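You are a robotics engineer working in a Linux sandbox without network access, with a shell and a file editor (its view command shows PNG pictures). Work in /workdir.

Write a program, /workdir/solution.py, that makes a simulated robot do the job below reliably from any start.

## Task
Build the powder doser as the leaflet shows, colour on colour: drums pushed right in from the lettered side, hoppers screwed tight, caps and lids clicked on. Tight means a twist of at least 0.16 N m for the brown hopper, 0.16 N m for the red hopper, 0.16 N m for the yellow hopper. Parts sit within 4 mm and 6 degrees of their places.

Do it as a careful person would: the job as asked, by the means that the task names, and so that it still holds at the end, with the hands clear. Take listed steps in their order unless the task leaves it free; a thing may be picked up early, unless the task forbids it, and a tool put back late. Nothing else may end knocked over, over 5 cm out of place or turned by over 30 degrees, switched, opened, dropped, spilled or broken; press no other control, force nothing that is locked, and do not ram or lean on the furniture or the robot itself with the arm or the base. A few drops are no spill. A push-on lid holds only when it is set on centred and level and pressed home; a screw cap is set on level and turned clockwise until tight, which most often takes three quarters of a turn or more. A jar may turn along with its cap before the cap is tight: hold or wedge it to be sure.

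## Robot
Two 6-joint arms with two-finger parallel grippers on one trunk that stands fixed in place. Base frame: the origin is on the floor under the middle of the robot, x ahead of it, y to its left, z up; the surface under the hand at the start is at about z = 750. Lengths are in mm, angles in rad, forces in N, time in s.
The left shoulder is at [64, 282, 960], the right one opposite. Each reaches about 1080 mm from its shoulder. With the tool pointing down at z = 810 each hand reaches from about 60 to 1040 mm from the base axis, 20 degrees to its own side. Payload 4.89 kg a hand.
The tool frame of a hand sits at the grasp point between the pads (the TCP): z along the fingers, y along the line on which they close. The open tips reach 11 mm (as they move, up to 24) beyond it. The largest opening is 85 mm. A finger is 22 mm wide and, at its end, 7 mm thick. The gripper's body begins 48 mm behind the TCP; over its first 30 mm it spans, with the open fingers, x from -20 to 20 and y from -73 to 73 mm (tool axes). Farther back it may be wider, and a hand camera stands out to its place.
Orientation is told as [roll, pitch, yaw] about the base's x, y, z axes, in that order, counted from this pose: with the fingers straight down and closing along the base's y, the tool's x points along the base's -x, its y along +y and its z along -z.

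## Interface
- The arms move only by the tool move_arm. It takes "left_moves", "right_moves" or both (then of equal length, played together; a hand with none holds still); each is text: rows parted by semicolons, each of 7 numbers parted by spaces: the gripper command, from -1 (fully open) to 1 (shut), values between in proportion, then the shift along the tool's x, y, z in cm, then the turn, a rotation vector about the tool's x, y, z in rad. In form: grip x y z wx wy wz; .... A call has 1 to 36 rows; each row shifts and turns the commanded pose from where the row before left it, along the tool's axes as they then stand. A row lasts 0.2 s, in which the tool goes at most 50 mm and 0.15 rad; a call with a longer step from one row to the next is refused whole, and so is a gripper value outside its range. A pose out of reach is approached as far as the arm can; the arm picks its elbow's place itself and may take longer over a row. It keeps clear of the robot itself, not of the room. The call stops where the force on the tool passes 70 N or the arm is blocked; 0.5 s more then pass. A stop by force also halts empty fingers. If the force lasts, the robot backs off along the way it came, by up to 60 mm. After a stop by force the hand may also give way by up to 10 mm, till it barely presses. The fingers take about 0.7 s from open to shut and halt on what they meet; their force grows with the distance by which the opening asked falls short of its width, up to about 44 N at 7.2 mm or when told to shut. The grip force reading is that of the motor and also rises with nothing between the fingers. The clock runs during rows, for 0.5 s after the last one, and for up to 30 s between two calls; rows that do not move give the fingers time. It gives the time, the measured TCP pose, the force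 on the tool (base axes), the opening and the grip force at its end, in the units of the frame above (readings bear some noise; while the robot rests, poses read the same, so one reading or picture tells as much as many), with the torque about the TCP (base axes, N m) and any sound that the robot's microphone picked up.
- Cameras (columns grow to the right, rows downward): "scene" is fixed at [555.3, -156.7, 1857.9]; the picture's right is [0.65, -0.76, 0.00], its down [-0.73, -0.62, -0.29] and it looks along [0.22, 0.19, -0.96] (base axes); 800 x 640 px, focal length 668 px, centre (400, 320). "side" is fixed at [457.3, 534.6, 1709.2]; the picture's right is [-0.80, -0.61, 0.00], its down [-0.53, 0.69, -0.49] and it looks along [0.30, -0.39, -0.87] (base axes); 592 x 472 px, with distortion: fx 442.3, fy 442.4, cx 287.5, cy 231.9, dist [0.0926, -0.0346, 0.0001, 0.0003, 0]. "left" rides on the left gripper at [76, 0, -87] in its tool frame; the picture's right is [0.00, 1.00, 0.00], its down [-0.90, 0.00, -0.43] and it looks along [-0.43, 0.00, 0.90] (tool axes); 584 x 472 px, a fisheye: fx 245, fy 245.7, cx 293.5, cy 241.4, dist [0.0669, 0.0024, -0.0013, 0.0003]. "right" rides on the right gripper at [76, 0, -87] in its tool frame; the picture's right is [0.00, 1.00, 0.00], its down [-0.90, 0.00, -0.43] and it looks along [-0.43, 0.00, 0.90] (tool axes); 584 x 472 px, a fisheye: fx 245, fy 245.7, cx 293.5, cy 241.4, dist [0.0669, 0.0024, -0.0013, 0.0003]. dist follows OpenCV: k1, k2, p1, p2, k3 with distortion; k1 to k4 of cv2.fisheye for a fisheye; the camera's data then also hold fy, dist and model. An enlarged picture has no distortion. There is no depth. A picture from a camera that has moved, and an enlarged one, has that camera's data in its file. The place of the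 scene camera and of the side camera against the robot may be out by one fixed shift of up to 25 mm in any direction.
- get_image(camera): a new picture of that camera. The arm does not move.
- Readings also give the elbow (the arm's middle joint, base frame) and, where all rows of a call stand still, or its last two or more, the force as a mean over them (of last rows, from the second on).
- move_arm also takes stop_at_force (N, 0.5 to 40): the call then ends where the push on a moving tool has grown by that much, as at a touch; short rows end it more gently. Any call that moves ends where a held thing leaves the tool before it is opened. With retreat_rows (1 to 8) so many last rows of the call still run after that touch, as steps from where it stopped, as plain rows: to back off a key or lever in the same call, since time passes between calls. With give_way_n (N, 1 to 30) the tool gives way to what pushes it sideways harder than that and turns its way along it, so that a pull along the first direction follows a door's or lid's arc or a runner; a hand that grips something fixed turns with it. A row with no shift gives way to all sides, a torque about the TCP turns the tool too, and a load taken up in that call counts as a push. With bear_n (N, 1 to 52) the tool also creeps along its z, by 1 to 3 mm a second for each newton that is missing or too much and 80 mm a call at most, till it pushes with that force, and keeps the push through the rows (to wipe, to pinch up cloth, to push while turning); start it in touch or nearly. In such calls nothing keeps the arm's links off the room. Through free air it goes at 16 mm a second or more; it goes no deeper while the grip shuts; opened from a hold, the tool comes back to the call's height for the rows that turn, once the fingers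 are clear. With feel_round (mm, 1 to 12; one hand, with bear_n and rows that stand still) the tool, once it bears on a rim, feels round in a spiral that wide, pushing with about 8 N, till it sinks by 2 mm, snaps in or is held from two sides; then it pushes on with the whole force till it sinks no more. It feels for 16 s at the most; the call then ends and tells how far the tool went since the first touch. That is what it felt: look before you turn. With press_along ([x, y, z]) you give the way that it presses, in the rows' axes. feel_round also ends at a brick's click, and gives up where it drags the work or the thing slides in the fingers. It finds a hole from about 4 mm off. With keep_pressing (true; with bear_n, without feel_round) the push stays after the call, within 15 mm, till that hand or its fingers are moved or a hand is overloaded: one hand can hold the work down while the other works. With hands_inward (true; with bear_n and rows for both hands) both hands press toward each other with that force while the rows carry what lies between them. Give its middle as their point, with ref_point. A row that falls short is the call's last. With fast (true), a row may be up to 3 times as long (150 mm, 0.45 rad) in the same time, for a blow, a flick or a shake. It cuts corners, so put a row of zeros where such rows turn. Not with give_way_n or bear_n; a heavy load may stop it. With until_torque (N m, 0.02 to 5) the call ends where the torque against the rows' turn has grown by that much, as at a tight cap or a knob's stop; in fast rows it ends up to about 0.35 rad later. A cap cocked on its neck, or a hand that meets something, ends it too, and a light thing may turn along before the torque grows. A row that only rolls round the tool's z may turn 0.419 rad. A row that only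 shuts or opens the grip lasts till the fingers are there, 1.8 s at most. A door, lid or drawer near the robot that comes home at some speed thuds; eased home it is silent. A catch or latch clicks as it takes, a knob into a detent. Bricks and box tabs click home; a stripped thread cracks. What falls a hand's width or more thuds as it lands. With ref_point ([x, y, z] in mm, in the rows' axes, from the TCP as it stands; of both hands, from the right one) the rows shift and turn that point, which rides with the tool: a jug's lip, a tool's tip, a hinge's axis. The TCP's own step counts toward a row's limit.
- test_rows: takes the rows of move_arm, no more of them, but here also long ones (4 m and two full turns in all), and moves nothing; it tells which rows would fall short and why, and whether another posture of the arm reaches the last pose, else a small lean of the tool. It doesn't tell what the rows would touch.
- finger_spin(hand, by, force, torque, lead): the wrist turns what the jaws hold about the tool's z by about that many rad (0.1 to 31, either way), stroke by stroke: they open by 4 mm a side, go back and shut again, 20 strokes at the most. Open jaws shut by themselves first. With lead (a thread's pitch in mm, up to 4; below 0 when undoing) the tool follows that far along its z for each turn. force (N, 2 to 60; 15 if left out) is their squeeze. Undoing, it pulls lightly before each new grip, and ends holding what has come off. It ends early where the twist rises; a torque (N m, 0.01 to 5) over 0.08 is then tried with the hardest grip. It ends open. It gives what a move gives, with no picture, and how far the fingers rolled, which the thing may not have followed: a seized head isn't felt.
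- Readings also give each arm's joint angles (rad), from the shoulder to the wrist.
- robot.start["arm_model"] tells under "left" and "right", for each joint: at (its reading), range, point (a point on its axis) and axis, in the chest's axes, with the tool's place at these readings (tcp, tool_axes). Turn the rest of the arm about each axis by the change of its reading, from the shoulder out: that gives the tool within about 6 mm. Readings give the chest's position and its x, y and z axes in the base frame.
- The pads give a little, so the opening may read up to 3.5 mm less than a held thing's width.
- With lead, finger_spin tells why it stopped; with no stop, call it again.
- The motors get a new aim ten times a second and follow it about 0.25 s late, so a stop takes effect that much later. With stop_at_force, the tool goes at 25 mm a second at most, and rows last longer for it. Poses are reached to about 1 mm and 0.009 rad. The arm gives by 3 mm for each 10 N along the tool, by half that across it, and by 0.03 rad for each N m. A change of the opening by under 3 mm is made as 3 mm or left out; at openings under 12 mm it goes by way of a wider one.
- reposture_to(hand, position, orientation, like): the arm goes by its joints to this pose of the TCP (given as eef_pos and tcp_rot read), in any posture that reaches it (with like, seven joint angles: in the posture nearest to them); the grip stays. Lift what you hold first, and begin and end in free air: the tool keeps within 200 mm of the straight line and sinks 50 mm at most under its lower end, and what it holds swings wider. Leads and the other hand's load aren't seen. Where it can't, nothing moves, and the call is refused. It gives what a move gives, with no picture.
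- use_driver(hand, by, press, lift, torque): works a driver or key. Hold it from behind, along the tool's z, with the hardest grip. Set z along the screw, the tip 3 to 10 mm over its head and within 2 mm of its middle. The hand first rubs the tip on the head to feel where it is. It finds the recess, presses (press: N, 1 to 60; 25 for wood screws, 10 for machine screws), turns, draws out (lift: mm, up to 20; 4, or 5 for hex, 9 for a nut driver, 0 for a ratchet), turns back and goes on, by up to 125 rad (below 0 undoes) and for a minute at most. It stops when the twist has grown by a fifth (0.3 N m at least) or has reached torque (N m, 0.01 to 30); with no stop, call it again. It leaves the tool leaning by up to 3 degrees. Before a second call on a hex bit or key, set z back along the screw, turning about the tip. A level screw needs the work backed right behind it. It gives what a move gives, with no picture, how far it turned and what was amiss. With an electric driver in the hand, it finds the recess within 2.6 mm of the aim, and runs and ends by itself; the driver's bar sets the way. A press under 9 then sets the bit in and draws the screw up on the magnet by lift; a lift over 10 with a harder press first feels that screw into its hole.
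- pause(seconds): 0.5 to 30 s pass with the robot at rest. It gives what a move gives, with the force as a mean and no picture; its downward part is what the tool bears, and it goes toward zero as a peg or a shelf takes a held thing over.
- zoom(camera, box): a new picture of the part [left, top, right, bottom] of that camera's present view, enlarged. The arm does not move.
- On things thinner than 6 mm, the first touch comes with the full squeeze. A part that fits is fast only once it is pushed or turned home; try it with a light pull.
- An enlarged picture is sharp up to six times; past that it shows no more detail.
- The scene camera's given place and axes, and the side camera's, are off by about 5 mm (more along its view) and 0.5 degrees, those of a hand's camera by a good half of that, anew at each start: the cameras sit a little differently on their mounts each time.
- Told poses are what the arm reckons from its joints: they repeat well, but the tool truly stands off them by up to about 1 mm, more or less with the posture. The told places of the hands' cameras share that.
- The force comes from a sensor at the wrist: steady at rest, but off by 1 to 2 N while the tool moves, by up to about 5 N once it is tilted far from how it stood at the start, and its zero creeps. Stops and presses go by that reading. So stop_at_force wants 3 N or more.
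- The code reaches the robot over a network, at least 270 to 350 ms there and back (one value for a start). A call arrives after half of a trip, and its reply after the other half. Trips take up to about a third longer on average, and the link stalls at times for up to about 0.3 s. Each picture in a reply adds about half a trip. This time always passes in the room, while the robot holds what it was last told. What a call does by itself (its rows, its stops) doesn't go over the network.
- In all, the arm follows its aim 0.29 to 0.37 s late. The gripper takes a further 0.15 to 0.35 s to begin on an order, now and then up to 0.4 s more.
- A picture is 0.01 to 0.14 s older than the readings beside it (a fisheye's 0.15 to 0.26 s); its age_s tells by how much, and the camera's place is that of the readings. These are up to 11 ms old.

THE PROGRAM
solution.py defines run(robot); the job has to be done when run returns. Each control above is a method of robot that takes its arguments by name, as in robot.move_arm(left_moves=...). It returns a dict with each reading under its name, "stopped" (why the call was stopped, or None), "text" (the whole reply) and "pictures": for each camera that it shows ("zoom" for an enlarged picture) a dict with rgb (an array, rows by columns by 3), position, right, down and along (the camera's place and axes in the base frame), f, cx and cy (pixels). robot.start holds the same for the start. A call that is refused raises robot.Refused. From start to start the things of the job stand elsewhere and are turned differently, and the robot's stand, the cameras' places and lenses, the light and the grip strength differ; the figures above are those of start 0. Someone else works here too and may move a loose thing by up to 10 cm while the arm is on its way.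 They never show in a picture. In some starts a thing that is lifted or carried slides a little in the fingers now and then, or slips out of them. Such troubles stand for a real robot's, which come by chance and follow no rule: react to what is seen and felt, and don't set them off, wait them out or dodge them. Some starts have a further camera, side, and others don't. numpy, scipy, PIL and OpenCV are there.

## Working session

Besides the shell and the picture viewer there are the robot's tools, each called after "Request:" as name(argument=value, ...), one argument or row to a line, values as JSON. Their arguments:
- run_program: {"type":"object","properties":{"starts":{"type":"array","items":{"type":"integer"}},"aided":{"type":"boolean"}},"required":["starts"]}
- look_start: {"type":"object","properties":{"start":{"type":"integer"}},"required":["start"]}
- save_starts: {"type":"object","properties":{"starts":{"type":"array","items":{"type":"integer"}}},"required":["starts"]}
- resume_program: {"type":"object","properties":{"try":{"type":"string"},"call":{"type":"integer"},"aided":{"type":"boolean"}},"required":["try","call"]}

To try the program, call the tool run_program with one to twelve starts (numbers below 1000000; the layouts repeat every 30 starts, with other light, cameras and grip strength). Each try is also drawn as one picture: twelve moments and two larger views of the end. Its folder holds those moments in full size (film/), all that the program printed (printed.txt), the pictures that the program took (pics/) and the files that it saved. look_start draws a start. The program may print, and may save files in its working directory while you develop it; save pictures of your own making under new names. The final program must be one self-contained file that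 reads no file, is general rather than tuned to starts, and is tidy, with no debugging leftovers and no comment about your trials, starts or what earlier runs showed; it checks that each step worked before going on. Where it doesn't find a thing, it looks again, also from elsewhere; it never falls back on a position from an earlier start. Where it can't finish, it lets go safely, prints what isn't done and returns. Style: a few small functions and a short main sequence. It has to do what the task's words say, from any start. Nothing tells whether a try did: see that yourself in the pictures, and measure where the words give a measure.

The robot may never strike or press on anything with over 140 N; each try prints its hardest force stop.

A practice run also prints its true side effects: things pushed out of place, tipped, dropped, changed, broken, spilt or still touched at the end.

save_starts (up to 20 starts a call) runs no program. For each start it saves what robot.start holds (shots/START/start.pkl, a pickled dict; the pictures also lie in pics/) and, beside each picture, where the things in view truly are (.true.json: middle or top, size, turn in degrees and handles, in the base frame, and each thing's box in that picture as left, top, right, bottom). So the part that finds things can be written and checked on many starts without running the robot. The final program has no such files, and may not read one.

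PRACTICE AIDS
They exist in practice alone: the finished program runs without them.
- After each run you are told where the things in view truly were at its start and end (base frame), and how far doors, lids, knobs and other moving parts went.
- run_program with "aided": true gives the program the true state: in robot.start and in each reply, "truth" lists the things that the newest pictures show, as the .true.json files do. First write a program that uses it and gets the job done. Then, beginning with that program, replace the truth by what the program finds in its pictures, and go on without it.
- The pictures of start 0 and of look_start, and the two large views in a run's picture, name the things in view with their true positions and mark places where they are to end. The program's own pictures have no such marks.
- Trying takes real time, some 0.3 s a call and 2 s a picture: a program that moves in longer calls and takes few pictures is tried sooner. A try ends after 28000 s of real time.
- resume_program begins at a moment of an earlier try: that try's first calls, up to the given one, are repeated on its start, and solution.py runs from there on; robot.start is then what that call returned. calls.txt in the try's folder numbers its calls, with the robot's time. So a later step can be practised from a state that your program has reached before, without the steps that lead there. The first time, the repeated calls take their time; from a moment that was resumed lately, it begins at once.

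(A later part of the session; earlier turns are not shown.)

```bash
cd /workdir; cat dev/src/60_handling.py dev/src/65_finish.py dev/src/70_task.py
```

```text
# ---------------------------------------------------------------- choosing grips

REGRASP = 2.5


def stance_efforts(kind, grips, widths):
    """The effort of holding a part by each grip (columns) while it lies on a bare table in each stance (rows)."""
    tools = kind.stances[:, None, None] @ np.array(kind.spins)[:, None] @ grips
    low = np.zeros(tools.shape[:-2])
    for width in np.unique(widths):
        corners = np.vstack([grid(*box.T) for box in swept_boxes(width)])
        for stance, row in zip(tools, low):
            row[:, widths == width] = (stance[:, widths == width, 2] @ np.c_[corners, np.ones(len(corners))].T).min(-1)
    return np.where((low > 1) & (lean(tools) < 1), lean(tools) ** 2 + 0.6 * (low < 2.4), np.inf).min(1)


def seat_efforts(bench, arm, part, grips, widths):
    """The effort of seating a part, for each of its seatings (rows) and each grip (columns)."""
    tools = part.goal(part.kind.proud) @ part.kind.seatings[:, None] @ grips
    cost = effort(bench, arm, tools, widths, bench.relief(part))
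    if part.kind is DRUM:
        wrists = tools[..., :3, 3] - 200 * tools[..., :3, 2]
        cost += (np.maximum(arm.side * (bench.bridge.middle[1] - wrists[..., 1]) - 20, 0) / 15) ** 2
        cost[1:] += 1.5
    return cost


def pick_efforts(bench, arm, part):
    grips, widths, drawbacks = part.kind.grips
    tools = part.pose @ np.array(part.kind.spins)[:, None] @ grips
    return effort(bench, arm, tools, widths, bench.relief(part)) + drawbacks


def plan(bench, part):
    """The first grip on the cheapest way to a part's seat, and what it costs to go on from each stance."""
    grips, widths, drawbacks = part.kind.grips
    seats = np.array([seat_efforts(bench, arm, part, grips, widths).min(0) for arm in bench.arms])
    stances = stance_efforts(part.kind, grips, widths)
    detours = np.inf
    for _ in range(3):
        onward = REGRASP + (stances + drawbacks + np.minimum(seats.min(0), detours)).min(1)
        detours = (stances + onward[:, None]).min(0)
    picks = np.array([pick_efforts(bench, arm, part) for arm in bench.arms])
    return easiest(picks + np.minimum(seats, detours)[:, None]), onward


# ---------------------------------------------------------------- picking and placing

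SLIDES = [shift(x, 0, z) for x, z in ((0, 0), (5, 0), (-5, 0), (0, 5), (0, -5), (10, 0), (-10, 0), (0, 10))]
SLIDES += [shift(z=14) @ turn(Y, a) @ shift(z=-14) for a in (0.2, -0.2, 0.45, -0.45)]
HOPS = np.array([[(0, 0), (1.5, 0), (-1.5, 0)], [(0, 0), (0, 1.5), (0, -1.5)], [(2, 2), (-2, 0), (1, -2)]])


def reach_for(bench, arm, part, grip, opening, clear=CLEAR):
    """Brings the fingers to a pose in a part's frame, after a last look at the part."""
    arm.opening = min(opening, WIDEST)
    travel(bench, arm, part.pose @ grip @ shift(z=-clear))
    glance(bench, arm, part, (part.pose @ grip)[:3, 3])
    tool = part.pose @ grip
    arm.settle(tool @ shift(z=5 - clear))
    if arm.feel(tool, 5, step=4):
        bench.shunned.append(tool)
        raise Mishap(f"the fingers met something on their way to the {part}")
    arm.settle(tool)


def clasp(arm, part, width):
    arm.jaws(0)
    if abs(arm.gap - width) > 3:
        raise Mishap(f"the fingers missed the {part} and shut to {arm.gap:.0f} mm")


def weigh_up(arm, view):
    """Measures how the load sits between the fingers."""
    part, tied = arm.load, springs((0.1, 3, 0.1), (30, 1, 30), arm.pose[:3, :3])
    fits = [fit(part.solid, arm.pose @ slide @ inv(arm.grip), [view], stiffness=tied) for slide in SLIDES]
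    merits = np.array([merit(part.solid, part.paint, T, [view]) for T in fits])
    merits[0] *= 1.1
    if trust(part, fits[merits.argmax()], [view]) > POOR:
        part.pose = fits[merits.argmax()]
        arm.grip = inv(part.pose) @ arm.pose


def pick(bench, part, side, spin, index):
    """Takes a part up by one of its grips; gives the arm that holds it."""
    arm, (grips, widths, _) = bench.arms[side], part.kind.grips
    grip, width = part.kind.spins[spin] @ grips[index], float(widths[index])
    reach_for(bench, arm, part, grip, width + SLACK)
    clasp(arm, part, width)
    arm.load, arm.grip, arm.width, part.built = part, grip, width, False
    arm.go(shift(z=40) @ arm.pose, step=15)
    weigh_up(arm, arm.picture(part.hull))
    return arm


def let_go(arm):
    """Opens the fingers a little and draws them back."""
    arm.load, arm.staying = None, False
    arm.jaws(max(arm.gap + SLACK * (arm.opening < arm.gap - 1), arm.opening))
    arm.move(arm.pose @ shift(z=-CLEAR), step=20)


def free_spots(bench, part):
    """The best few places on bare table in front of the plinth."""
    free = bench.bare & (bench.heights(part).grown(4) == 0)
    room = cv2.distanceTransform(free.astype(np.uint8), cv2.DIST_L2, 5) * Relief.CELL
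    offsets = grid(range(-280, -110, 20), range(-200, 201, 25))
    spots = np.c_[bench.plinth.middle[:2] + offsets, np.full(len(offsets), TABLE)]
    cost = np.maximum(100 - room[Relief.cells(spots)], 0) + 0.1 * norm(spots[:, :2] - (600, 0), axis=1)
    return spots[np.argsort(cost)[:12:3]]


def set_down(bench, arm, stance=None):
    """Sets the load down on a free spot: in a given stance, or else in the easiest."""
    part, kind, relief = arm.load, arm.load.kind, bench.relief()
    stance = stance_efforts(kind, arm.grip[None], np.array([arm.width])).argmin() if stance is None else stance
    spins = kind.stances[stance] @ kind.spins
    spin = spins[lean(spins @ arm.grip).argmin()]
    places = np.array([pose(spot) @ T @ spin for spot in free_spots(bench, part) for T in ROUND])
    cost = effort(bench, arm, places @ arm.grip, arm.width, relief)
    cost += np.maximum(relief.depth(apply(places, part.solid.hull[::3]), 10) - 1, 0)
    cost += (norm(rotvec(inv(part.pose) @ places), axis=1) * part.solid.radius / 250) ** 2
    tool = places[easiest(cost)] @ arm.grip
    travel(bench, arm, shift(z=30) @ tool)
    arm.settle(shift(z=14) @ tool)
    if not arm.feel(shift(z=-12) @ tool, 4):
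        bench.shunned.append(tool)
        raise Mishap(f"nothing bears the {part} there")
    let_go(arm)


def fetch(bench, part):
    """Takes a part up in a grip that suits its seat, setting it down and taking it anew where that is needed."""
    for _ in range(5):
        choice, onward = plan(bench, part)
        arm = pick(bench, part, *choice)
        held = arm.grip[None], np.array([arm.width])
        detours = stance_efforts(part.kind, *held)[:, 0] + onward
        if seat_efforts(bench, arm, part, *held).min() < min(detours.min(), WORST):
            return arm
        set_down(bench, arm, detours.argmin())
        locate(bench, part)
    raise Mishap(f"no grip on the {part} suits its seat")


def steady(bench, worker, tool):
    """Brings one hand near a pose, and has the other hold the far end of the bridge."""
    travel(bench, worker, tool @ shift(z=-CLEAR))
    arm, inward = worker.other, worker.side * QUARTER
    grip = shift(0, arm.side * POSTS[0], 3) @ aimed(inward, 0.4, inward) @ shift(z=-tip(56))
    worker.staying = True
    try:
        reach_for(bench, arm, bench.bridge, grip, 72)
    finally:
        worker.staying = False
    arm.staying = True
    clasp(arm, bench.bridge, 56)


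def round_seat(part, points):
    return points[norm(points - part.goal()[:3, 3], axis=1) < 75 + part.solid.radius / 2]


def outlook(bench, arm, tool):
    """A pose near this one from which the camera sees the load's host past the gripper and the load."""
    part, host, relief = arm.load, arm.load.host, bench.relief()
    tools = np.array([pose(offset) @ tool for offset in grid((0, -75, 75, 150), [0], (0, 70))])
    cost = effort(bench, arm, tools, arm.width, relief, 10) + norm((tools - tool)[:, :3, 3], axis=1) / 250
    cost += relief.risk(apply(tools @ inv(arm.grip), part.solid.hull[::5]))
    for k, T in enumerate(tools):
        view = arm.foresee(T)
        edges = apply(host.pose, host.solid.seen_edges(apply(inv(host.pose), view.eye))[0])
        cost[k] += 0.5 / (view.sees(round_seat(part, edges)).mean() + 0.05)
    return tools[np.argmin(cost)]


def line_up(bench, arm, views):
    """Measures the load and its host in one picture, taken from where the hand stands."""
    part, host = arm.load, arm.load.host
    view = arm.picture(np.vstack([part.hull, round_seat(part, host.hull)]))
    weigh_up(arm, view)
    views.append(screened(bench, host, view))
    if not refit(bench, host, views):
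        raise Mishap(f"the {host} is not where it was")


def join(bench, arm):
    """Sets the load into its seat, trying round the measured place until it goes in, and lets go."""
    part, kind, snaps = arm.load, arm.load.kind, arm.snaps
    spin = kind.seatings[easiest(seat_efforts(bench, arm, part, arm.grip[None], arm.width))[0]]
    across = part.host.pose[:3, [2, 1] if kind is DRUM else [0, 1]]

    def tool(out, hop=(0, 0)):
        high = 1.5 * (kind is DRUM) * Z  # a drum that comes in high lifts its housing, one that comes in low jams
        return pose(across @ hop + high) @ part.goal(out) @ spin @ arm.grip

    def sunk():
        return part.errors()[0] < kind.proud + min(3.0, (kind.lead - kind.proud) / 2)

    first = outlook(bench, arm, tool(kind.lead + 35))
    if kind is DRUM:
        steady(bench, arm, first)
    for hops in HOPS:
        views = []
        travel(bench, arm, first)
        line_up(bench, arm, views)
        if stride(arm.pose, tool(kind.lead + 25)) > 30:
            travel(bench, arm, tool(kind.lead + 25))
        arm.go(tool(kind.lead + 8), step=20)
        line_up(bench, arm, views)
        for hop in hops:
            arm.settle(tool(kind.lead + 3, hop))
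            arm.feel(tool(kind.proud - 3 * (kind is not DRUM), hop), 4 if kind is DRUM else 6, step=1.3)
            if not sunk() and kind is not DRUM:
                arm.wriggle(-part.way_out)
            elif not sunk() and part.errors()[0] < kind.lead - 6:
                arm.feel(tool(kind.proud, hop), 6, step=1.3)
            if sunk():
                part.built, part.fast = True, not kind.proud or (kind in (CAP, LID) and arm.snaps > snaps)
                return let_go(arm)
            arm.go(pose(part.way_out * (kind.lead + 4 - part.errors()[0])) @ arm.pose, step=10)
    raise Mishap(f"the {part} does not go in")
# ---------------------------------------------------------------- driving parts home

UPRIGHT_AIMS = np.array([aimed(yaw) for yaw in around(12)])


def press(bench, arm, part):
    """Clicks a cap or a lid on with the shut fingertips."""
    tools = fingertip(UPRIGHT_AIMS, part.middle + (part.solid.high - part.solid.middle + 6) * Z, -Z)
    tool, snaps = tools[easiest(effort(bench, arm, tools, 0, bench.relief(), 18))], arm.snaps
    reach_for(bench, arm, part, inv(part.pose) @ tool, 0, 18)
    start = arm.pose
    if arm.feel(shift(z=-14) @ start, 4):
        for force in (28, 50):
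            if arm.snaps == snaps:
                arm.play([np.eye(4)] * 8, bear_n=force)
    arm.move(shift(z=30) @ arm.pose, step=10)
    part.fast = part.fast or arm.snaps > snaps


def screw(bench, arm, part):
    """Screws a hopper tight while the other hand holds the bridge."""
    tools = pose(apply(part.pose, 58 * Z)) @ UPRIGHT_AIMS @ shift(z=-tip(56))
    tool = tools[easiest(effort(bench, arm, tools, 56, bench.relief(part)))]
    steady(bench, arm, tool)
    reach_for(bench, arm, part, inv(part.pose) @ tool, 67)
    for _ in range(4):
        arm.read(arm.robot.finger_spin(hand=arm.name, by=7, force=30, torque=0.3, lead=3))
        if arm.stopped:
            break
    part.fast, arm.opening = "torque asked" in arm.stopped, arm.gap
    part.sink()
    let_go(arm)


def pinch(bench, arm, part):
    """Slides a drum home by closing the fingers across its knob and the back of its housing."""
    housing, span = part.host, 60.2
    grip = part.seat @ shift(span / 2 - 16, 0, -6) @ aimed(-arm.side * QUARTER) @ shift(z=-tip(span))
    steady(bench, arm, housing.pose @ grip)
    reach_for(bench, arm, housing, shift(x=-max(part.errors()[0] / 2 - 1, 0)) @ grip, WIDEST)
    arm.go(housing.pose @ grip, step=2)
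    for opening in (76, 68, 0):
        arm.jaws(opening)
    part.fast = abs(arm.gap - span) < 2
    part.sink(arm.gap - span)
    let_go(arm)


def poke(bench, arm, part):
    """Pushes a drum home with a fingertip, where its hopper is in the way of a pinch."""
    housing, before = part.host, shift(x=-part.errors()[0] - 8)
    aims = np.array([aimed(yaw, 0.8) for yaw in (0, np.pi)])
    grips = part.seat @ fingertip(aims, -16 * X, X)
    grip = grips[easiest(effort(bench, arm, housing.pose @ before @ grips, 0, bench.relief(part)))]
    steady(bench, arm, housing.pose @ before @ grip)
    reach_for(bench, arm, housing, before @ grip, 0)
    arm.feel(housing.pose @ shift(x=0.7) @ grip, 4, step=1)
    part.fast = True
    part.sink()
    let_go(arm)


def drive_home(bench, part):
    """Finishes a joint that needs more than setting in."""
    arm = bench.arms[int(part.station < 0)] if part.station else bench.arm_near(part.middle)
    covered = any(other.built and other.host is part.host and other is not part for other in bench.parts)
    {CAP: press, LID: press, HOPPER: screw, DRUM: poke if covered else pinch}[part.kind](bench, arm, part)


# ---------------------------------------------------------------- making room to work

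FARTHEST_PULL = 46


def drag(bench, part, distance):
    """Pulls the plinth or the bridge toward the robot by a fingertip in its middle hole."""
    tilts, play = ([0], 8) if part.kind is PLINTH else ([0.5, 0.65, 0.8], 3)  # leaning, it would ride up a heavy part
    aims = np.array([aimed(yaw, tilt) for yaw in (0, np.pi) for tilt in tilts])
    grips = fingertip(aims, np.array([-4.5, 0, 9]), -Z)
    above = shift(z=14) @ grips
    side, index = easiest(np.array([effort(bench, arm, part.pose @ above, 0, bench.relief()) for arm in bench.arms]))
    arm = bench.arms[side]
    reach_for(bench, arm, part, above[index], 0)
    if not arm.feel(part.pose @ grips[index], 5):
        start = arm.pose
        arm.move(shift(x=-distance - play) @ start, step=3, stop_at_force=25)
        bench.put(part, shift(x=min(arm.pose[0, 3] - start[0, 3] + play - 2, 0)) @ part.pose)
        arm.move(shift(x=play) @ arm.pose, step=3)
    arm.go(shift(z=20) @ arm.pose, shift(z=20) @ arm.pose @ shift(z=-CLEAR), step=15)


def clear_way(bench, part, distance):
    """Sets aside the loose parts that lie where the plinth or the bridge is to be pulled."""
    path = Relief.of(np.vstack([part.hull, part.hull - (distance + 4) * X])).grown(4)
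    for other in bench.others(bench.plinth, bench.bridge):
        if other.kind is not POST and path[Relief.cells(other.hull)].any():
            locate(bench, other)
            choice = easiest(np.array([pick_efforts(bench, arm, other) for arm in bench.arms]))
            set_down(bench, pick(bench, other, *choice))


def strain_at(bench, part, pull):
    """How hard it would be, after such a pull, to take up the bridge or to work on top of the doser."""
    pulled = shift(x=-pull) @ part.pose
    if part.kind is BRIDGE:
        grips, widths, drawbacks = part.kind.grips
        relief = bench.relief(part)
        return min((effort(bench, arm, pulled @ grips, widths, relief) + drawbacks).min() for arm in bench.arms) / 4
    tools = np.array([pulled @ pose((0, y, 285), DOWN) for y in STATIONS.values()])
    left, right = (arm.posture(tools).strain for arm in bench.arms)
    return max(left[0], min(left[1], right[1]), right[2])


def draw_near(bench, part, nearest):
    """Pulls the plinth or the bridge within reach, but not nearer than `nearest`; true once no pull is needed."""
    pulls = np.arange(max(part.pose[0, 3] - nearest, 0), -4, -4).clip(0)
    strains = np.array([strain_at(bench, part, pull) for pull in pulls]).clip(0.5, 9)
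    distance = pulls[np.flatnonzero(strains == strains.min())[-1 if strains.min() < 9 else 0]]
    if distance < 5 or strains[-1] < 0.8:
        return True
    clear_way(bench, part, distance)
    drag(bench, part, distance)
    locate(bench, part)
    return False


# ---------------------------------------------------------------- the job


def free_hands(bench, after_mishap=False):
    """Lets go of the bridge and sets down what is held; after a mishap, draws back from whatever was touched."""
    for arm in sorted(bench.arms, key=lambda arm: not arm.staying):
        if arm.load:
            weigh_up(arm, arm.picture(arm.load.hull))
            set_down(bench, arm)
        elif arm.staying or (after_mishap and stride(arm.pose, arm.rest) > 30):
            let_go(arm)


def persist(bench, step, *arguments, tries=12):
    """Repeats a step until it finds nothing left to do, and gets clear after each mishap."""
    troubled = False
    for _ in range(tries):
        try:
            free_hands(bench, troubled)
            troubled = False
            if step(bench, *arguments):
                return True
        except (Mishap, bench.refusal) as mishap:
            print(f"Trying again: {mishap}")
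            troubled = True
    return False


def relocate(bench, part):
    """Finds a part anew, beginning with the plinth and going up through its hosts."""
    if part.host:
        relocate(bench, part.host)
    locate(bench, part)


def advance(bench, part):
    """Looks at a part and takes it one step nearer its seat; true once it is seen to be home."""
    if part.host.doubted:
        relocate(bench, part.host)
    if not part.host.built:
        return advance(bench, part.host) and False
    locate(bench, part)
    if part.home:
        return True
    if part.built and part.kind.proud:
        drive_home(bench, part)
    else:
        join(bench, fetch(bench, part))
    return False


def prepare(bench):
    """Surveys the table and brings the plinth and the bridge within reach."""
    if not persist(bench, survey, tries=2):
        return False
    persist(bench, draw_near, bench.plinth, bench.plinth.pose[0, 3] - FARTHEST_PULL, tries=4)
    if persist(bench, lambda _: locate(bench, bench.bridge) or True, tries=2):
        persist(bench, draw_near, bench.bridge, bench.plinth.pose[0, 3] + 100, tries=4)
    return True


def withdraw(bench):
    for arm in bench.arms:
        arm.opening = WIDEST
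        travel(bench, arm, arm.rest)
    return True


def run(robot):
    bench = Bench(robot)
    if prepare(bench):
        for part in bench.parts[1:]:
            part.done = persist(bench, advance, part)
            if not part.built:
                break
        for part in bench.parts:
            if part.kind is DRUM and part.built:
                part.done = persist(bench, advance, part)
    persist(bench, withdraw, tries=4)
    undone = [str(part) for part in bench.parts[1:] if not part.done]
    print("Not done: " + ", ".join(undone) if undone else "The doser is built.")
```

```bash
cd /workdir; cat dev/src/90_dev.py dev/v_rec.py dev/sub.py; cat dev/off.py
```

```text
import sys, time, pickle, traceback
np.set_printoptions(suppress=True, linewidth=200, precision=2)
cv2.setNumThreads(1)
_F = open("log.txt", "w", buffering=1); _P = open("fits.pkl", "wb"); _S = dict(t=0, pic=0, calls=0, truth=[], t0=time.time())
def LOG(*a): _F.write("%6.0f c%d p%d " % (_S["t"], _S["calls"], _S["pic"]) + " ".join(map(str, a)) + "\n")
def _show(T): return "%s %s" % (T[:3, 3].round(1), np.degrees(Rotation.from_matrix(T[:3, :3]).as_euler("xyz")).round(1))
def _err(part, T=None):
    m = apply(part.pose if T is None else T, part.solid.middle)
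    c = [m - t["centre"] for t in _S["truth"] if part.kind.name in t["name"] and (part.paint not in STATIONS or part.paint in t["name"])]
    return "true-err %s" % min(c, key=norm).round(1) if c else ""
def _dump(tag, part, T, views):
    pickle.dump((tag, part.kind.name, part.paint, T, [(v.index, v.camera.fix, v.camera.cast, v.camera.told, v.gap, [([k.name for k in (PLINTH, BRIDGE, POST, CUP, CAP, HOUSING, DRUM, HOPPER, LID) if k.solid is s][0], U) for s, U in v.screens]) for v in views]), _P); _P.flush()
class _Spy:
    def __init__(s, robot): s.r, s.start, s.Refused = robot, robot.start, robot.Refused
    def __getattr__(s, name):
        def call(**k):
            rep = getattr(s.r, name)(**k); _S["calls"] += 1; _S["t"] = rep.get("time_s", _S["t"])
            if name == "zoom": _S["pic"] += 1; _S["truth"] = rep.get("truth", [])
            else:
                odd = [l for l in rep["text"].split("\n") if not l.startswith(("left_", "right_", "time_s", "chest", "stopped", "truth")) and l.strip() and "joints allow" not in l and "stops so far" not in l and "commanded pose now lies" not in l]
                if (rep["stopped"] and "as was asked" not in rep["stopped"]) or odd: LOG("    ", name, {a: b for a, b in k.items() if "moves" not in a}, rep["stopped"], " | ".join(odd)[:330])
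            return rep
        return call
def _wrap(name, after=None, before=None, owner=None):
    f = getattr(owner, name) if owner else globals()[name]
    def g(*a, **k):
        if before: before(*a, **k)
        r = f(*a, **k)
        if after: after(r, *a, **k)
        return r
    g.__name__ = name
    setattr(owner, name, g) if owner else globals().__setitem__(name, g)
def _tag(v, arm, *a): v.index, v.gap = _S["pic"] - 1, arm.gap
_wrap("picture", _tag, owner=Arm)
_wrap("trust", lambda r, p, T, v: _S.update(rate=r, views=v, T=T))
_wrap("easiest", None, lambda c: (sys._getframe(2).f_code.co_name != "look" or c.min() > 4) and LOG("  cost", sys._getframe(2).f_code.co_name, "%.1f" % c.min()))
_wrap("examine", lambda r, b, p: (LOG("  examine", p, "r%.2f" % r[0], "n%d" % len(_S["views"]), _show(r[1]), "moved %.1f" % stride(r[1], p.pose), _err(p, r[1])), _dump("examine", p, r[1], _S["views"])))
_wrap("locate", lambda r, b, p: p.built and p.host and LOG("  seat", p, "out/aside/angle", np.array(p.errors()) * [1, 1, 57.3], "fast", p.fast))
_wrap("refit", lambda r, b, p, v: (LOG("  refit", p, r, "r%.2f n%d" % (_S["rate"], len(support(p.solid, p.pose, v))), "moved", (_S["T"] - _S["old"])[:3, 3].round(1), "%.1f" % np.degrees(norm(rotvec(inv(_S["old"]) @ _S["T"]))), _err(p, _S["T"])), _dump("refit", p, _S["T"], v)), lambda b, p, v: _S.update(old=p.pose, T=p.pose, rate=-1))
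_wrap("weigh_up", lambda r, a, v: (LOG("  in hand", a.load, "r%.2f" % _S["rate"], "slid", (apply(inv(a.grip), a.load.solid.middle) - apply(inv(_S["old"]), a.load.solid.middle)).round(1), np.degrees(rotvec(inv(a.grip) @ _S["old"])).round(1), _err(a.load)), _dump("hand", a.load, _S["T"], [v])), lambda a, v: _S.update(old=a.grip))
_wrap("clasp", lambda r, a, p, w: LOG("  clasp", a.name, p, "gap %.1f/%.1f" % (a.gap, w), "lean %.2f" % lean(a.pose), a.pose[:3, 3].round(1), "F", a.force))
_wrap("feel", lambda r, a, goal, *x, **k: (r or sys._getframe(2).f_code.co_name != "reach_for") and LOG("  feel", sys._getframe(2).f_code.co_name, r, "short", (a.pose - goal)[:3, 3].round(1), "F", a.force, "lean %.2f" % lean(a.pose), np.array(a.load.errors()) * [1, 1, 57.3] if a.load and sys._getframe(2).f_code.co_name == "join" else ""), owner=Arm)
_wrap("settle", lambda r, a, goal: stride(a.pose, goal) > 1.5 and LOG("  unsettled", sys._getframe(2).f_code.co_name, _show(inv(goal) @ a.pose)), owner=Arm)
_wrap("wriggle", lambda r, a, w: LOG("  wriggle", np.array(a.load.errors()) * [1, 1, 57.3]), owner=Arm)
for _n in ("press", "screw", "pinch", "poke"):
    _wrap(_n, lambda r, b, a, p, n=_n: LOG("  did", n, a.name, p, p.fast, np.array(p.errors()).round(2)))
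_wrap("outlook", lambda r, b, a, T: LOG("  outlook", (r - T)[:3, 3], "lean %.2f" % lean(T)))
_wrap("drag", None, lambda b, p, d: LOG("DRAG", p, d))
_wrap("set_down", None, lambda b, a, s=None: LOG("  set down", a.load, s))
_wrap("sightings", lambda r, k, p, *a: LOG("  sight", k.name, p, " ".join("%.2f@%s" % (x, apply(T, k.solid.middle).round().astype(int)) for x, T in r)))
def _surveyed(r, b):
    LOG("fix", *[_show(a.camera.fix) for a in b.arms]); np.savez_compressed("chart.npz", ground=b.ground, bare=b.bare)
    pickle.dump([(p.kind.name, p.paint, p.pose) for p in b.parts], open("parts.pkl", "wb"))
_wrap("survey", _surveyed)
_persist = persist
def persist(bench, step, *a, **k):
    LOG("STEP", step.__name__, *a[:1], getattr(a[0], "station", "") if a else "", "wall %.0f cpu %.0f" % (time.time() - _S["t0"], time.process_time()))
    def guarded(*x):
        try: return step(*x)
        except (Mishap, bench.refusal) as e: LOG("MISHAP", e); raise
        except Exception: LOG("BUG", traceback.format_exc()); raise Mishap("bug")
    return _persist(bench, guarded, *a, **{"tries": 8, **k})
_run = run
def run(robot):
    _run(_Spy(robot)); import resource; LOG("END wall %.0f cpu %.0f mem %d" % (time.time() - _S["t0"], time.process_time(), resource.getrusage(0).ru_maxrss / 1000))
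# usage: v_rec.py RUN:PIC[:tag[:kind]] ...   overlays of logged fits
exec(open('/workdir/dev/off.py').read())
ims=[]
for a in sys.argv[1:]:
    run,pic,*rest=a.split(':');r=rec_of(run,int(pic),*[x or None for x in rest]);vs=rec_views(run,r);k=KINDS[r[1]]
    print(a,r[0],r[1],r[2],'support %.2f n%d painted %.2f'%(support(k.solid,r[3],vs).mean(),len(support(k.solid,r[3],vs)),painted(k.solid,r[2],r[3],vs)),[ '%.2f'%v.white for v in vs])
    for v in vs[-2:]:
        im=np.clip(v.image/(v.white*v.camera.cast)*200,0,255).astype(np.uint8);im[v.free==0]//=2
        p,t=outline(k.solid,r[3],v)
        if len(p)>5:
            _,off,st,w=v.edges_near(apply(r[3],p),t@r[3][:3,:3].T,1.2);g=st*np.exp(-(2*off/w)**2)
            for u,s in zip(v.project(apply(r[3],p)),g): cv2.circle(im,tuple(np.rint(u*8).astype(int)),10,(0,255,0) if s>.35 else (255,0,255),-1,cv2.LINE_AA,3)
        ims.append(cv2.resize(im,(440,440),interpolation=cv2.INTER_AREA))
sheet(ims,3)
D='/workdir/dev/src/'
def sub(p,*pairs):
    p=p if p.startswith('/') else D+p
    s=open(p).read()
    for a,b in zip(pairs[::2],pairs[1::2]):
        assert a in s,(p,a)
        s=s.replace(a,b)
    open(p,'w').write(s)
import glob,json,os,sys,time,pickle
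_t=time.time()
for f in sorted(glob.glob('/workdir/dev/src/[1-8]*.py')): exec(compile(open(f).read(),f,'exec'))
cv2.setNumThreads(1)
np.set_printoptions(suppress=True,linewidth=170,precision=2)
def loadpic(path):
    j=json.load(open(path.replace('.png','.json')));j['rgb']=cv2.imread(path)[...,::-1].copy();return j
def show(T): return '%s %s'%(T[:3,3].round(2),np.degrees(Rotation.from_matrix(T[:3,:3]).as_euler('xyz')).round(1))
class FakeRobot:
    def __init__(s,start): s.start=pickle.load(open(f'/workdir/shots/{start}/start.pkl','rb'))
def truths(start):
    out={}
    for f in glob.glob(f'/workdir/shots/{start}/pics/*.true.json'):
        for t in json.load(open(f))['things']: out[t['name'],tuple(t['centre'])]=t
    return list(out.values())
def survey_data(start,run='023'):
    r=FakeRobot(start);arms=[Arm(r,n) for n in ('left','right')]
    fs=sorted(glob.glob(f'/workdir/runs/{run}_start{start}/pics/*zoom.png'));assert len(fs)==42
    views=[View(loadpic(f),arms[i//21].camera,85) for i,f in enumerate(fs)]
    return arms,views[:16]+views[21:37],[views[16:21],views[37:42]]
def overlay(items,views,out='/tmp/m.png',cols=3,size=584,around=None,pad=50):
    ims=[]
    for v in views:
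        im=np.clip(v.image/(v.white*v.camera.cast)*200,0,255).astype(np.uint8);im[v.free==0]//=2
        A=np.array([[size/im.shape[1],0,0],[0,size/im.shape[1],0]])
        if around is not None:
            c=v.project(around);k=size/2/(pad*v.f/(apply(inv(v.pose),around)[2]));A=np.array([[k,0,size/2-k*c[0]],[0,k,size/2-k*c[1]]])
        im=cv2.warpAffine(im,A,(size,size),flags=cv2.INTER_CUBIC)
        for M,T in items:
            p,t=M.seen_edges(apply(inv(T),v.eye))
            for u in v.project(apply(T,p))@A[:,:2].T+A[:,2]:
                if np.abs(u).max()<5000: cv2.circle(im,tuple(np.rint(u*8).astype(int)),6,(0,255,0),-1,cv2.LINE_AA,3)
        ims.append(im)
    if out is None: return ims
    sheet(ims,cols,out)
def sheet(ims,cols,out='/tmp/m.png'):
    ims=list(ims)
    while len(ims)%cols: ims.append(ims[0]*0)
    cv2.imwrite(out,np.vstack([np.hstack(ims[i:i+cols]) for i in range(0,len(ims),cols)])[...,::-1])
STARTS=[0,1,2,4,8,9,12,13,14,19]
def set_cast(arms,sv):
    for a in arms:
        c=np.vstack([v.image[::8,::8].reshape(-1,3)/v.white for v in sv if v.camera is a.camera]);c=c[c.min(1)>.6]
        a.camera.cast=np.median(c/c.max(1,keepdims=True),0)
def ready(s):
    arms,sv,cal=survey_data(s);fx=pickle.load(open('/workdir/dev/fixes.pkl','rb'))
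    for a in arms: a.camera.fix=fx[s,a.name]
    set_cast(arms,sv);return arms,sv,cal
KN={'plinth':PLINTH,'bridge':BRIDGE,'upright':POST,'cup':CUP,'housing':HOUSING,'drum':DRUM,'cap':CAP,'hopper':HOPPER}
def kind_of(t): return [k for n,k in KN.items() if n in t['name']][0]
def true_pose(t):
    k=kind_of(t);yaw=np.radians(t['yaw']+90);return pose(t['centre'])@turn(Z,yaw)@pose(-k.solid.middle)
def paint_heights(H):
    v=np.interp(H,[748,762,790,860,1030],[0,50,120,190,255]).astype(np.uint8)
    return cv2.applyColorMap(v,cv2.COLORMAP_TURBO)[::-1,::-1,::-1].copy()
KINDS={k.name:k for k in (PLINTH,BRIDGE,POST,CUP,CAP,HOUSING,DRUM,HOPPER,LID)}
def found_parts(s):
    parts=[]
    for n,c,cnt,f in pickle.load(open(f'/workdir/dev/found/found{s}.pkl','rb')):
        for r,T in f[:cnt]: p=Part(KINDS[n],c);p.pose=T;parts.append(p)
    return parts
def records(run):
    out=[]
    with open(f'/workdir/runs/{run}/fits.pkl','rb') as f:
        while True:
            try: out.append(pickle.load(f))
            except Exception: return out
def zooms(run): return sorted(glob.glob(f'/workdir/runs/{run}/pics/*zoom.png'),key=lambda p:int(os.path.basename(p).split('_')[0]))
def rec_views(run,rec):
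    fs=zooms(run);vs=[]
    for i,fix,cast,told,gap,scr in rec[4]:
        c=Camera(told);c.fix,c.cast=fix,cast
        v=View(loadpic(fs[i]),c,gap);v.screens=[(KINDS[n].solid,U) for n,U in scr];v.index=i;vs.append(v)
    return vs
def rec_of(run,pic,tag=None,kind=None):
    return [r for r in records(run) if r[4] and r[4][-1][0]==pic-1 and tag in (None,r[0]) and kind in (None,r[1])][0]
def run_survey(run):
    cams={}
    fs=zooms(run)
    for r in records(run):
        for i,fix,cast,told,gap,scr in r[4]:
            c=Camera(told);c.fix,c.cast=fix,cast;cams.setdefault(tuple(fix.ravel().round(5)),(c,[]))[1].append(json.load(open(fs[i].replace('.png','.json')))['position'][1])
    cams=[c for c,y in sorted(cams.values(),key=lambda p:-np.mean(p[1]))]
    return [View(loadpic(f),cams[min(i//16,len(cams)-1)],85) for i,f in enumerate(fs[:32])]
```

```bash
cd /workdir; awk '$1>=430 && $1<=900' runs/033_start4/log.txt | cut -c1-260 | head -90
```

```text
   438 c208 p78   refit plinth True r0.79 n447 moved [ 0.3 -0.2  0.2] 0.1 true-err [ 0.2  1.  -0.5]
   438 c208 p78   examine cup r0.67 n2 [811.  -34.1 755.3] [ 0.5 -1.4 29.9] moved 1.8 true-err [ 0.7  1.6 -0.9]
   438 c208 p78   seat cup out/aside/angle [-0.31  0.51  1.47] fast True
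   438 c208 p78 STEP advance upright 145.0 wall 1026 cpu 96
   454 c213 p80   examine upright r0.71 n2 [954.6 264.9 769.7] [-0.1 -0.   0.1] moved 1.1 true-err [-0.4 -0.1 -0.3]
   454 c213 p80   cost plan 0.1
   460 c215 p81   refit upright True r0.75 n207 moved [-0.  -0.1 -0.1] 0.1 true-err [-0.4 -0.2 -0.4]
   467 c218 p81   clasp left upright gap 16.0/16.0 lean 0.26 [951.4 264.4 832.8] F [ 0.9 -0.6 -1. ]
   469 c220 p82   in hand upright r0.65 slid [-0.9  0.5  1.5] [0.  1.  0.1] true-err [ 0.6  0.2 -1.2]
   469 c220 p82   cost join 0.1
   469 c220 p82   outlook [0. 0. 0.] lean 0.28
   472 c222 p83   in hand upright r0.68 slid [-0.5  0.2  1. ] [0.  0.5 0. ] true-err [ 1.3  0.4 -1.5]
   472 c222 p83   refit plinth True r0.45 n413 moved [-0.5 -0.6 -0.2] 0.0 true-err [-0.3  0.4 -0.7]
   475 c224 p84   in hand upright r0.66 slid [ 0.1 -0.  -0.2] [-0.   0.4 -0. ] true-err [ 0.7  0.  -1.8]
   475 c224 p84   refit plinth True r0.45 n763 moved [ 0.3 -0.4 -0.3] 0.1 true-err [-0.1 -0.  -1.1]
   480 c227 p84   feel join True short [-0.1 -0.1 13. ] F [ 1.3 -0.3  0.5] lean 0.30 [10.06  0.09  0.32]
   496 c228 p84      move_arm {'bear_n': 10, 'feel_round': 3, 'press_along': [0.2972131592270029, -0.0007079253356021836, 0.9548108906081971]} stopped in row 3 (left hand): it sank and bears again, or is held from two sides; the commanded pose is now the measu
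   496 c228 p84   wriggle [1.81 1.24 1.33]
   507 c234 p86   refit plinth True r0.43 n541 moved [-0.9 -0.   0.4] 0.1 true-err [-0.9 -0.  -0.7]
   507 c234 p86   examine upright r0.69 n2 [808.1 195.7 770.5] [-0.4 -1.2  1.3] moved 3.4 true-err [-0.8 -0.   0.5]
   507 c234 p86   cost plan 0.0
   512 c236 p87   refit upright True r0.81 n214 moved [-0.1  0.2 -0.1] 0.3 true-err [-0.9  0.2  0.4]
   519 c239 p87   clasp left upright gap 16.0/16.0 lean 0.03 [806.7 195.6 832.8] F [ 0.  -0.7 -0.2]
   521 c241 p88   in hand upright r0.66 slid [-0.9  0.6  0.8] [0.1 0.7 0.1] true-err [ 0.3  0.2 -0.7]
   521 c241 p88   cost join 0.0
   521 c241 p88   outlook [0. 0. 0.] lean 0.01
   523 c243 p89   in hand upright r0.62 slid [-1.1  0.2  0.8] [ 0.1  0.6 -0. ] true-err [ 1.4  0.2 -1.8]
   523 c243 p89   refit plinth True r0.54 n362 moved [ 0.9 -1.1 -0.1] 0.1 true-err [-0.  -1.1 -0.8]
   526 c245 p90   in hand upright r0.71 slid [ 1.   0.2 -0.4] [ 0.  -0.3  0. ] true-err [ 0.2  0.3 -1.4]
   526 c245 p90   refit plinth True r0.51 n662 moved [-0.1 -0.9 -0.1] 0.1 true-err [-0.2 -2.  -0.9]
   531 c248 p90   feel join True short [ 0.2  0.3 12.8] F [0.2 0.2 0.4] lean 0.02 [9.82 0.38 0.22]
   549 c249 p90      move_arm {'bear_n': 10, 'feel_round': 3, 'press_along': [0.013763839584550715, -0.007242431717078143, 0.9998790446362544]} None the left tool went since the first touch: [0.0, 5.6, 0.1]
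   549 c249 p90   wriggle [9.53 6.11 0.47]
   555 c253 p90   feel join True short [ 0.8 -0.6 12.5] F [-0.1  0.2  1.2] lean 0.02 [9.53 2.36 0.36]
   572 c254 p90      move_arm {'bear_n': 10, 'feel_round': 3, 'press_along': [0.015764595603262436, -0.009242849020002462, 0.9998330096908453]} None the left tool went since the first touch: [-1.6, 3.6, -0.3]
   572 c254 p90   wriggle [8.73 3.23 0.5 ]
   578 c258 p90   feel join True short [ 0.1 -0.3 12.4] F [-0.1  0.1  0.9] lean 0.01 [9.42 1.51 0.29]
   586 c259 p90      move_arm {'bear_n': 10, 'feel_round': 3, 'press_along': [0.011763517091976516, -0.005242316213120247, 0.999917065454102]} stopped in row 3 (left hand): it sank and bears again, or is held from two sides; the commanded pose is now the measu
   586 c259 p90   wriggle [1.01 3.12 0.76]
   596 c265 p92   refit plinth True r0.39 n391 moved [-0.8  0.3  0. ] 0.2 true-err [-1.  -1.8 -0.9]
   596 c265 p92   examine upright r0.59 n2 [808.7 195.2 768.3] [-2.2  0.7  0.9] moved 3.1 true-err [-0.8 -0.2 -0.8]
   596 c265 p92   seat upright out/aside/angle [3.11 3.62 2.38] fast True
   596 c265 p92   cost plan 0.0
   601 c267 p93   refit upright True r0.81 n217 moved [ 0.2  0.2 -0. ] 0.2 true-err [-0.6  0.1 -0.8]
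   608 c270 p93   clasp left upright gap 16.0/16.0 lean 0.04 [810.2 197.7 830.6] F [-0.1 -0.7 -0.1]
   610 c272 p94   in hand upright r0.67 slid [-0.2  0.5 -0. ] [0.1 0.8 0.1] true-err [-0.2  0.3 -1.4]
   610 c272 p94   cost join 0.0
   610 c272 p94   outlook [0. 0. 0.] lean 0.01
   612 c274 p95   in hand upright r0.68 slid [0.4 0.2 0.6] [0.1 0.2 0. ] true-err [-0.2 -0.3 -1.3]
   612 c274 p95   refit plinth True r0.58 n376 moved [ 0.3  0.5 -0.2] 0.2 true-err [-0.6 -1.2 -1. ]
   615 c276 p96   in hand upright r0.71 slid [ 0.  -0.1 -0.7] [ 0.1 -0.2 -0. ] true-err [-0.3 -0.2 -0.8]
   615 c276 p96   refit plinth True r0.58 n689 moved [ 0.1 -0.2 -0. ] 0.0 true-err [-0.6 -1.4 -1. ]
   621 c279 p96   feel join True short [-0.4  0.1 13.4] F [ 0.1  0.2 -0.3] lean 0.02 [10.41  0.35  0.44]
   638 c280 p96      move_arm {'bear_n': 10, 'feel_round': 3, 'press_along': [0.017282254596144703, -0.0050072210603856835, 0.999838112602896]} None the left tool went since the first touch: [1.4, -0.4, 0.5]
   638 c280 p96   wriggle [9.51 1.74 1.59]
   645 c285 p96   feel join True short [ 0.3  0.4 13.4] F [-0.3  0.2  0. ] lean 0.02 [10.41  1.84  0.14]
   663 c286 p96      move_arm {'bear_n': 10, 'feel_round': 3, 'press_along': [0.013282698183521086, -0.007004446321674861, 0.9998872474737776]} None the left tool went since the first touch: [0.1, 2.5, -0.2]
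   663 c286 p96   wriggle [10.    3.51  0.84]
   669 c290 p96   feel join True short [-0.2 -0.1 13.2] F [ 0.4  0.  -1. ] lean 0.01 [10.21  1.79  0.31]
   686 c291 p96      move_arm {'bear_n': 10, 'feel_round': 3, 'press_along': [0.009282974052122969, -0.004007088772965291, 0.9999488835097061]} None the left tool went since the first touch: [0.7, 2.7, -1.4]
   686 c291 p96   wriggle [8.5  2.64 0.69]
   689 c294 p97   in hand upright r0.68 slid [-0.2 -0.1 -0. ] [-0.1  0.3 -0. ] true-err [-0.1  0.5 -1.6]
   689 c294 p97   refit plinth True r0.59 n371 moved [ 0.2 -0.   0.1] 0.1 true-err [-0.4 -1.4 -1. ]
   692 c296 p98   in hand upright r0.69 slid [-0.2  0.1 -0.4] [-0.  -0.4  0. ] true-err [-0.2 -0.3 -0.6]
   692 c296 p98   refit plinth True r0.60 n689 moved [0.  0.1 0. ] 0.1 true-err [-0.4 -1.3 -0.9]
   697 c299 p98   feel join True short [ 0.  -0.1 13.3] F [-0.3  0.2 -0.6] lean 0.02 [10.27  0.1   0.28]
   715 c300 p98      move_arm {'bear_n': 10, 'feel_round': 3, 'press_along': [0.014984432730151265, -0.004773387254112029, 0.9998763331281888]} None the left tool went since the first touch: [-2.1, -1.3, 0.7]
   715 c300 p98   wriggle [10.47  1.96  0.31]
   722 c305 p98   feel join True short [ 0.6  0.  13.4] F [-0.1  0.  -0.1] lean 0.01 [10.37  1.65  0.12]
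   740 c306 p98      move_arm {'bear_n': 10, 'feel_round': 3, 'press_along': [0.01098591548095595, -0.0037686442571825468, 0.999932551216082]} None the left tool went since the first touch: [-1.2, -0.2, -1.4]
   740 c306 p98   wriggle [8.76 1.32 0.62]
   747 c311 p98   feel join True short [ 0.3 -0.7 13.3] F [-0.1  0.   0. ] lean 0.01 [10.27  2.18  0.22]
   757 c312 p98      move_arm {'bear_n': 10, 'feel_round': 3, 'press_along': [0.008984872797842406, -0.003773796332698673, 0.9999525141335663]} stopped in row 3 (left hand): it sank and bears again, or is held from two sides; the commanded pose is now the meas
   757 c312 p98   wriggle [0.57 1.94 0.55]
   767 c318 p100   refit plinth True r0.37 n391 moved [-0.7  0.2 -0. ] 0.4 true-err [-1.  -1.2 -1. ]
   767 c318 p100   examine upright r0.64 n2 [808.7 195.3 767.6] [-0.1 -0.1  0.6] moved 2.4 true-err [-0.4  0.3  0.6]
   767 c318 p100   seat upright out/aside/angle [2.61 1.55 0.65] fast True
   767 c318 p100   cost plan 0.0
   772 c320 p101   refit upright True r0.80 n215 moved [ 0.1  0.2 -0.1] 0.2 true-err [-0.3  0.5  0.6]
   779 c323 p101   clasp left upright gap 16.0/16.0 lean 0.01 [808.2 195.7 830.6] F [-0.1 -0.2 -0.5]
   781 c325 p102   in hand upright r0.60 slid [-1.7  0.6  1.8] [0.  0.9 0.1] true-err [ 0.6 -0.  -1.6]
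   781 c325 p102   cost join 0.0
   781 c325 p102   outlook [0. 0. 0.] lean 0.02
   783 c327 p103   in hand upright r0.67 slid [-0.9 -0.1  1.4] [ 0.1  0.8 -0.1] true-err [ 1.4  0.1 -2.4]
   783 c327 p103   refit plinth True r0.60 n375 moved [ 0.9 -0.3  0.1] 0.5 true-err [-0.2 -1.5 -0.9]
   786 c329 p104   in hand upright r0.66 slid [ 0.5  0.2 -0.5] [ 0.1 -0.5 -0. ] true-err [ 0.9 -0.2 -2.4]
   786 c329 p104   refit plinth True r0.58 n697 moved [-0.1  0.1 -0.1] 0.0 true-err [-0.3 -1.4 -1. ]
   791 c332 p104   feel join True short [ 0.3 -0.6 12.9] F [-0.3  0.8  1.6] lean 0.02 [9.86 0.55 0.36]
   799 c333 p104      move_arm {'bear_n': 10, 'feel_round': 3, 'press_along': [0.01842261036010738, -0.009006373237780226, 0.9997897242263585]} stopped in row 3 (left hand): it sank and bears again, or is held from two sides; the commanded pose is now the meas
   799 c333 p104   wriggle [-0.36  1.67  0.82]
```

```bash
cd /workdir; ls runs/033_start4 runs/033_start4/film; cat dev/mont.py; python dev/mont.py 3 600 runs/033_start4/film/*0[0-5]*.png 2>&1 | tail -1
```

```text
runs/033_start4:
calls.txt
chart.npz
film
film.png
fits.pkl
log.txt
parts.pkl
pics
printed.txt
solution.py

runs/033_start4/film:
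00_0s.png
01_66s.png
02_158s.png
03_359s.png
04_715s.png
05_990s.png
06_1372s.png
07_1882s.png
08_2567s.png
09_2996s.png
10_3499s.png
11_3988s.png
import sys
from PIL import Image, ImageDraw
import os
def mont(files,out,cols=3,w=584):
    ims=[Image.open(f).convert('RGB') for f in files]
    h=int(w*ims[0].height/ims[0].width)
    rows=(len(ims)+cols-1)//cols
    W=Image.new('RGB',(cols*w,rows*h))
    for i,im in enumerate(ims):
        im=im.resize((w,h),Image.LANCZOS);ImageDraw.Draw(im).text((3,3),os.path.basename(files[i]),fill=(0,255,0))
        W.paste(im,((i%cols)*w,(i//cols)*h))
    W.save(out)
if __name__=='__main__': mont(sys.argv[3:],'/tmp/m.png',int(sys.argv[1]),int(sys.argv[2]))
```

```bash
cd /workdir; grep -n "STEP\|MISHAP\|BUG\|force\|thud" runs/033_start4/log.txt | cut -c1-220 | sed -n 1,70p
```

```text
1:     0 c0 p0 STEP survey  wall 0 cpu 3
18:   158 c90 p42 STEP draw_near plinth 0 wall 555 cpu 87
32:   251 c119 p49 STEP <lambda>  wall 661 cpu 88
34:   259 c123 p51 STEP draw_near bridge 0 wall 672 cpu 89
40:   288 c135 p54 STEP advance cup 0.0 wall 711 cpu 90
56:   335 c159 p62 STEP advance cup 85.0 wall 777 cpu 92
72:   386 c183 p70 STEP advance cup -85.0 wall 963 cpu 94
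88:   438 c208 p78 STEP advance upright 145.0 wall 1026 cpu 96
178:   810 c339 p106 STEP advance upright -145.0 wall 3107 cpu 105
196:   879 c365 p114 STEP advance bridge 0 wall 3241 cpu 107
212:   938 c391 p122 STEP advance cap 145.0 wall 3338 cpu 110
238:  1043 c439 p139 STEP advance cap -145.0 wall 3513 cpu 115
264:  1142 c477 p150 STEP advance red housing 0.0 wall 3698 cpu 117
280:  1198 c501 p158 STEP advance brown housing 85.0 wall 3772 cpu 120
296:  1253 c526 p167 STEP advance yellow housing -85.0 wall 3846 cpu 125
313:  1314 c552 p176 STEP advance drum 0.0 wall 3923 cpu 130
346:  1485 c626 p193 STEP advance drum 85.0 wall 4234 cpu 136
356:  1544 c648 p200 MISHAP the fingers met something on their way to the bridge
370:  1608 c677 p208 MISHAP the fingers met something on their way to the bridge
383:  1670 c703 p216 MISHAP the bridge is not where it was
387:  1678 c706 p217      move_arm {} stopped in row 7 (left hand): the force on the tool passed its limit at 106 N (the readings are from after the stop); the commanded pose is now the measured one heard: pop
391:  1681 c708 p218      move_arm {} stopped in row 3 (left hand): the force on the tool passed its limit at 79 N (the readings are from after the stop); the commanded pose is now the measured one heard: pop, thud
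395:  1684 c710 p219      move_arm {} None heard: thud, thud
405:  1735 c732 p224 MISHAP the bridge is not where it was
418:  1808 c760 p232 MISHAP the bridge is not where it was
431:  1864 c785 p239 MISHAP the bridge is not where it was
432:  1864 c785 p239 STEP advance drum 0.0 wall 5639 cpu 156
454:  2073 c894 p287 MISHAP the bridge is not where it was
495:  2690 c1219 p437 MISHAP the fingers missed the bridge and shut to 61 mm
502:  2747 c1242 p446 MISHAP the fingers met something on their way to the bridge
512:  2926 c1341 p493 MISHAP the bridge is not where it was
530:  3296 c1541 p588 MISHAP the bridge is not where it was
544:  3547 c1666 p646 MISHAP there is no safe way to get at it
554:  3730 c1765 p693 MISHAP the bridge is not where it was
569:  3982 c1890 p752 MISHAP the bridge is not where it was
570:  3982 c1890 p752 STEP withdraw  wall 7648 cpu 349
```

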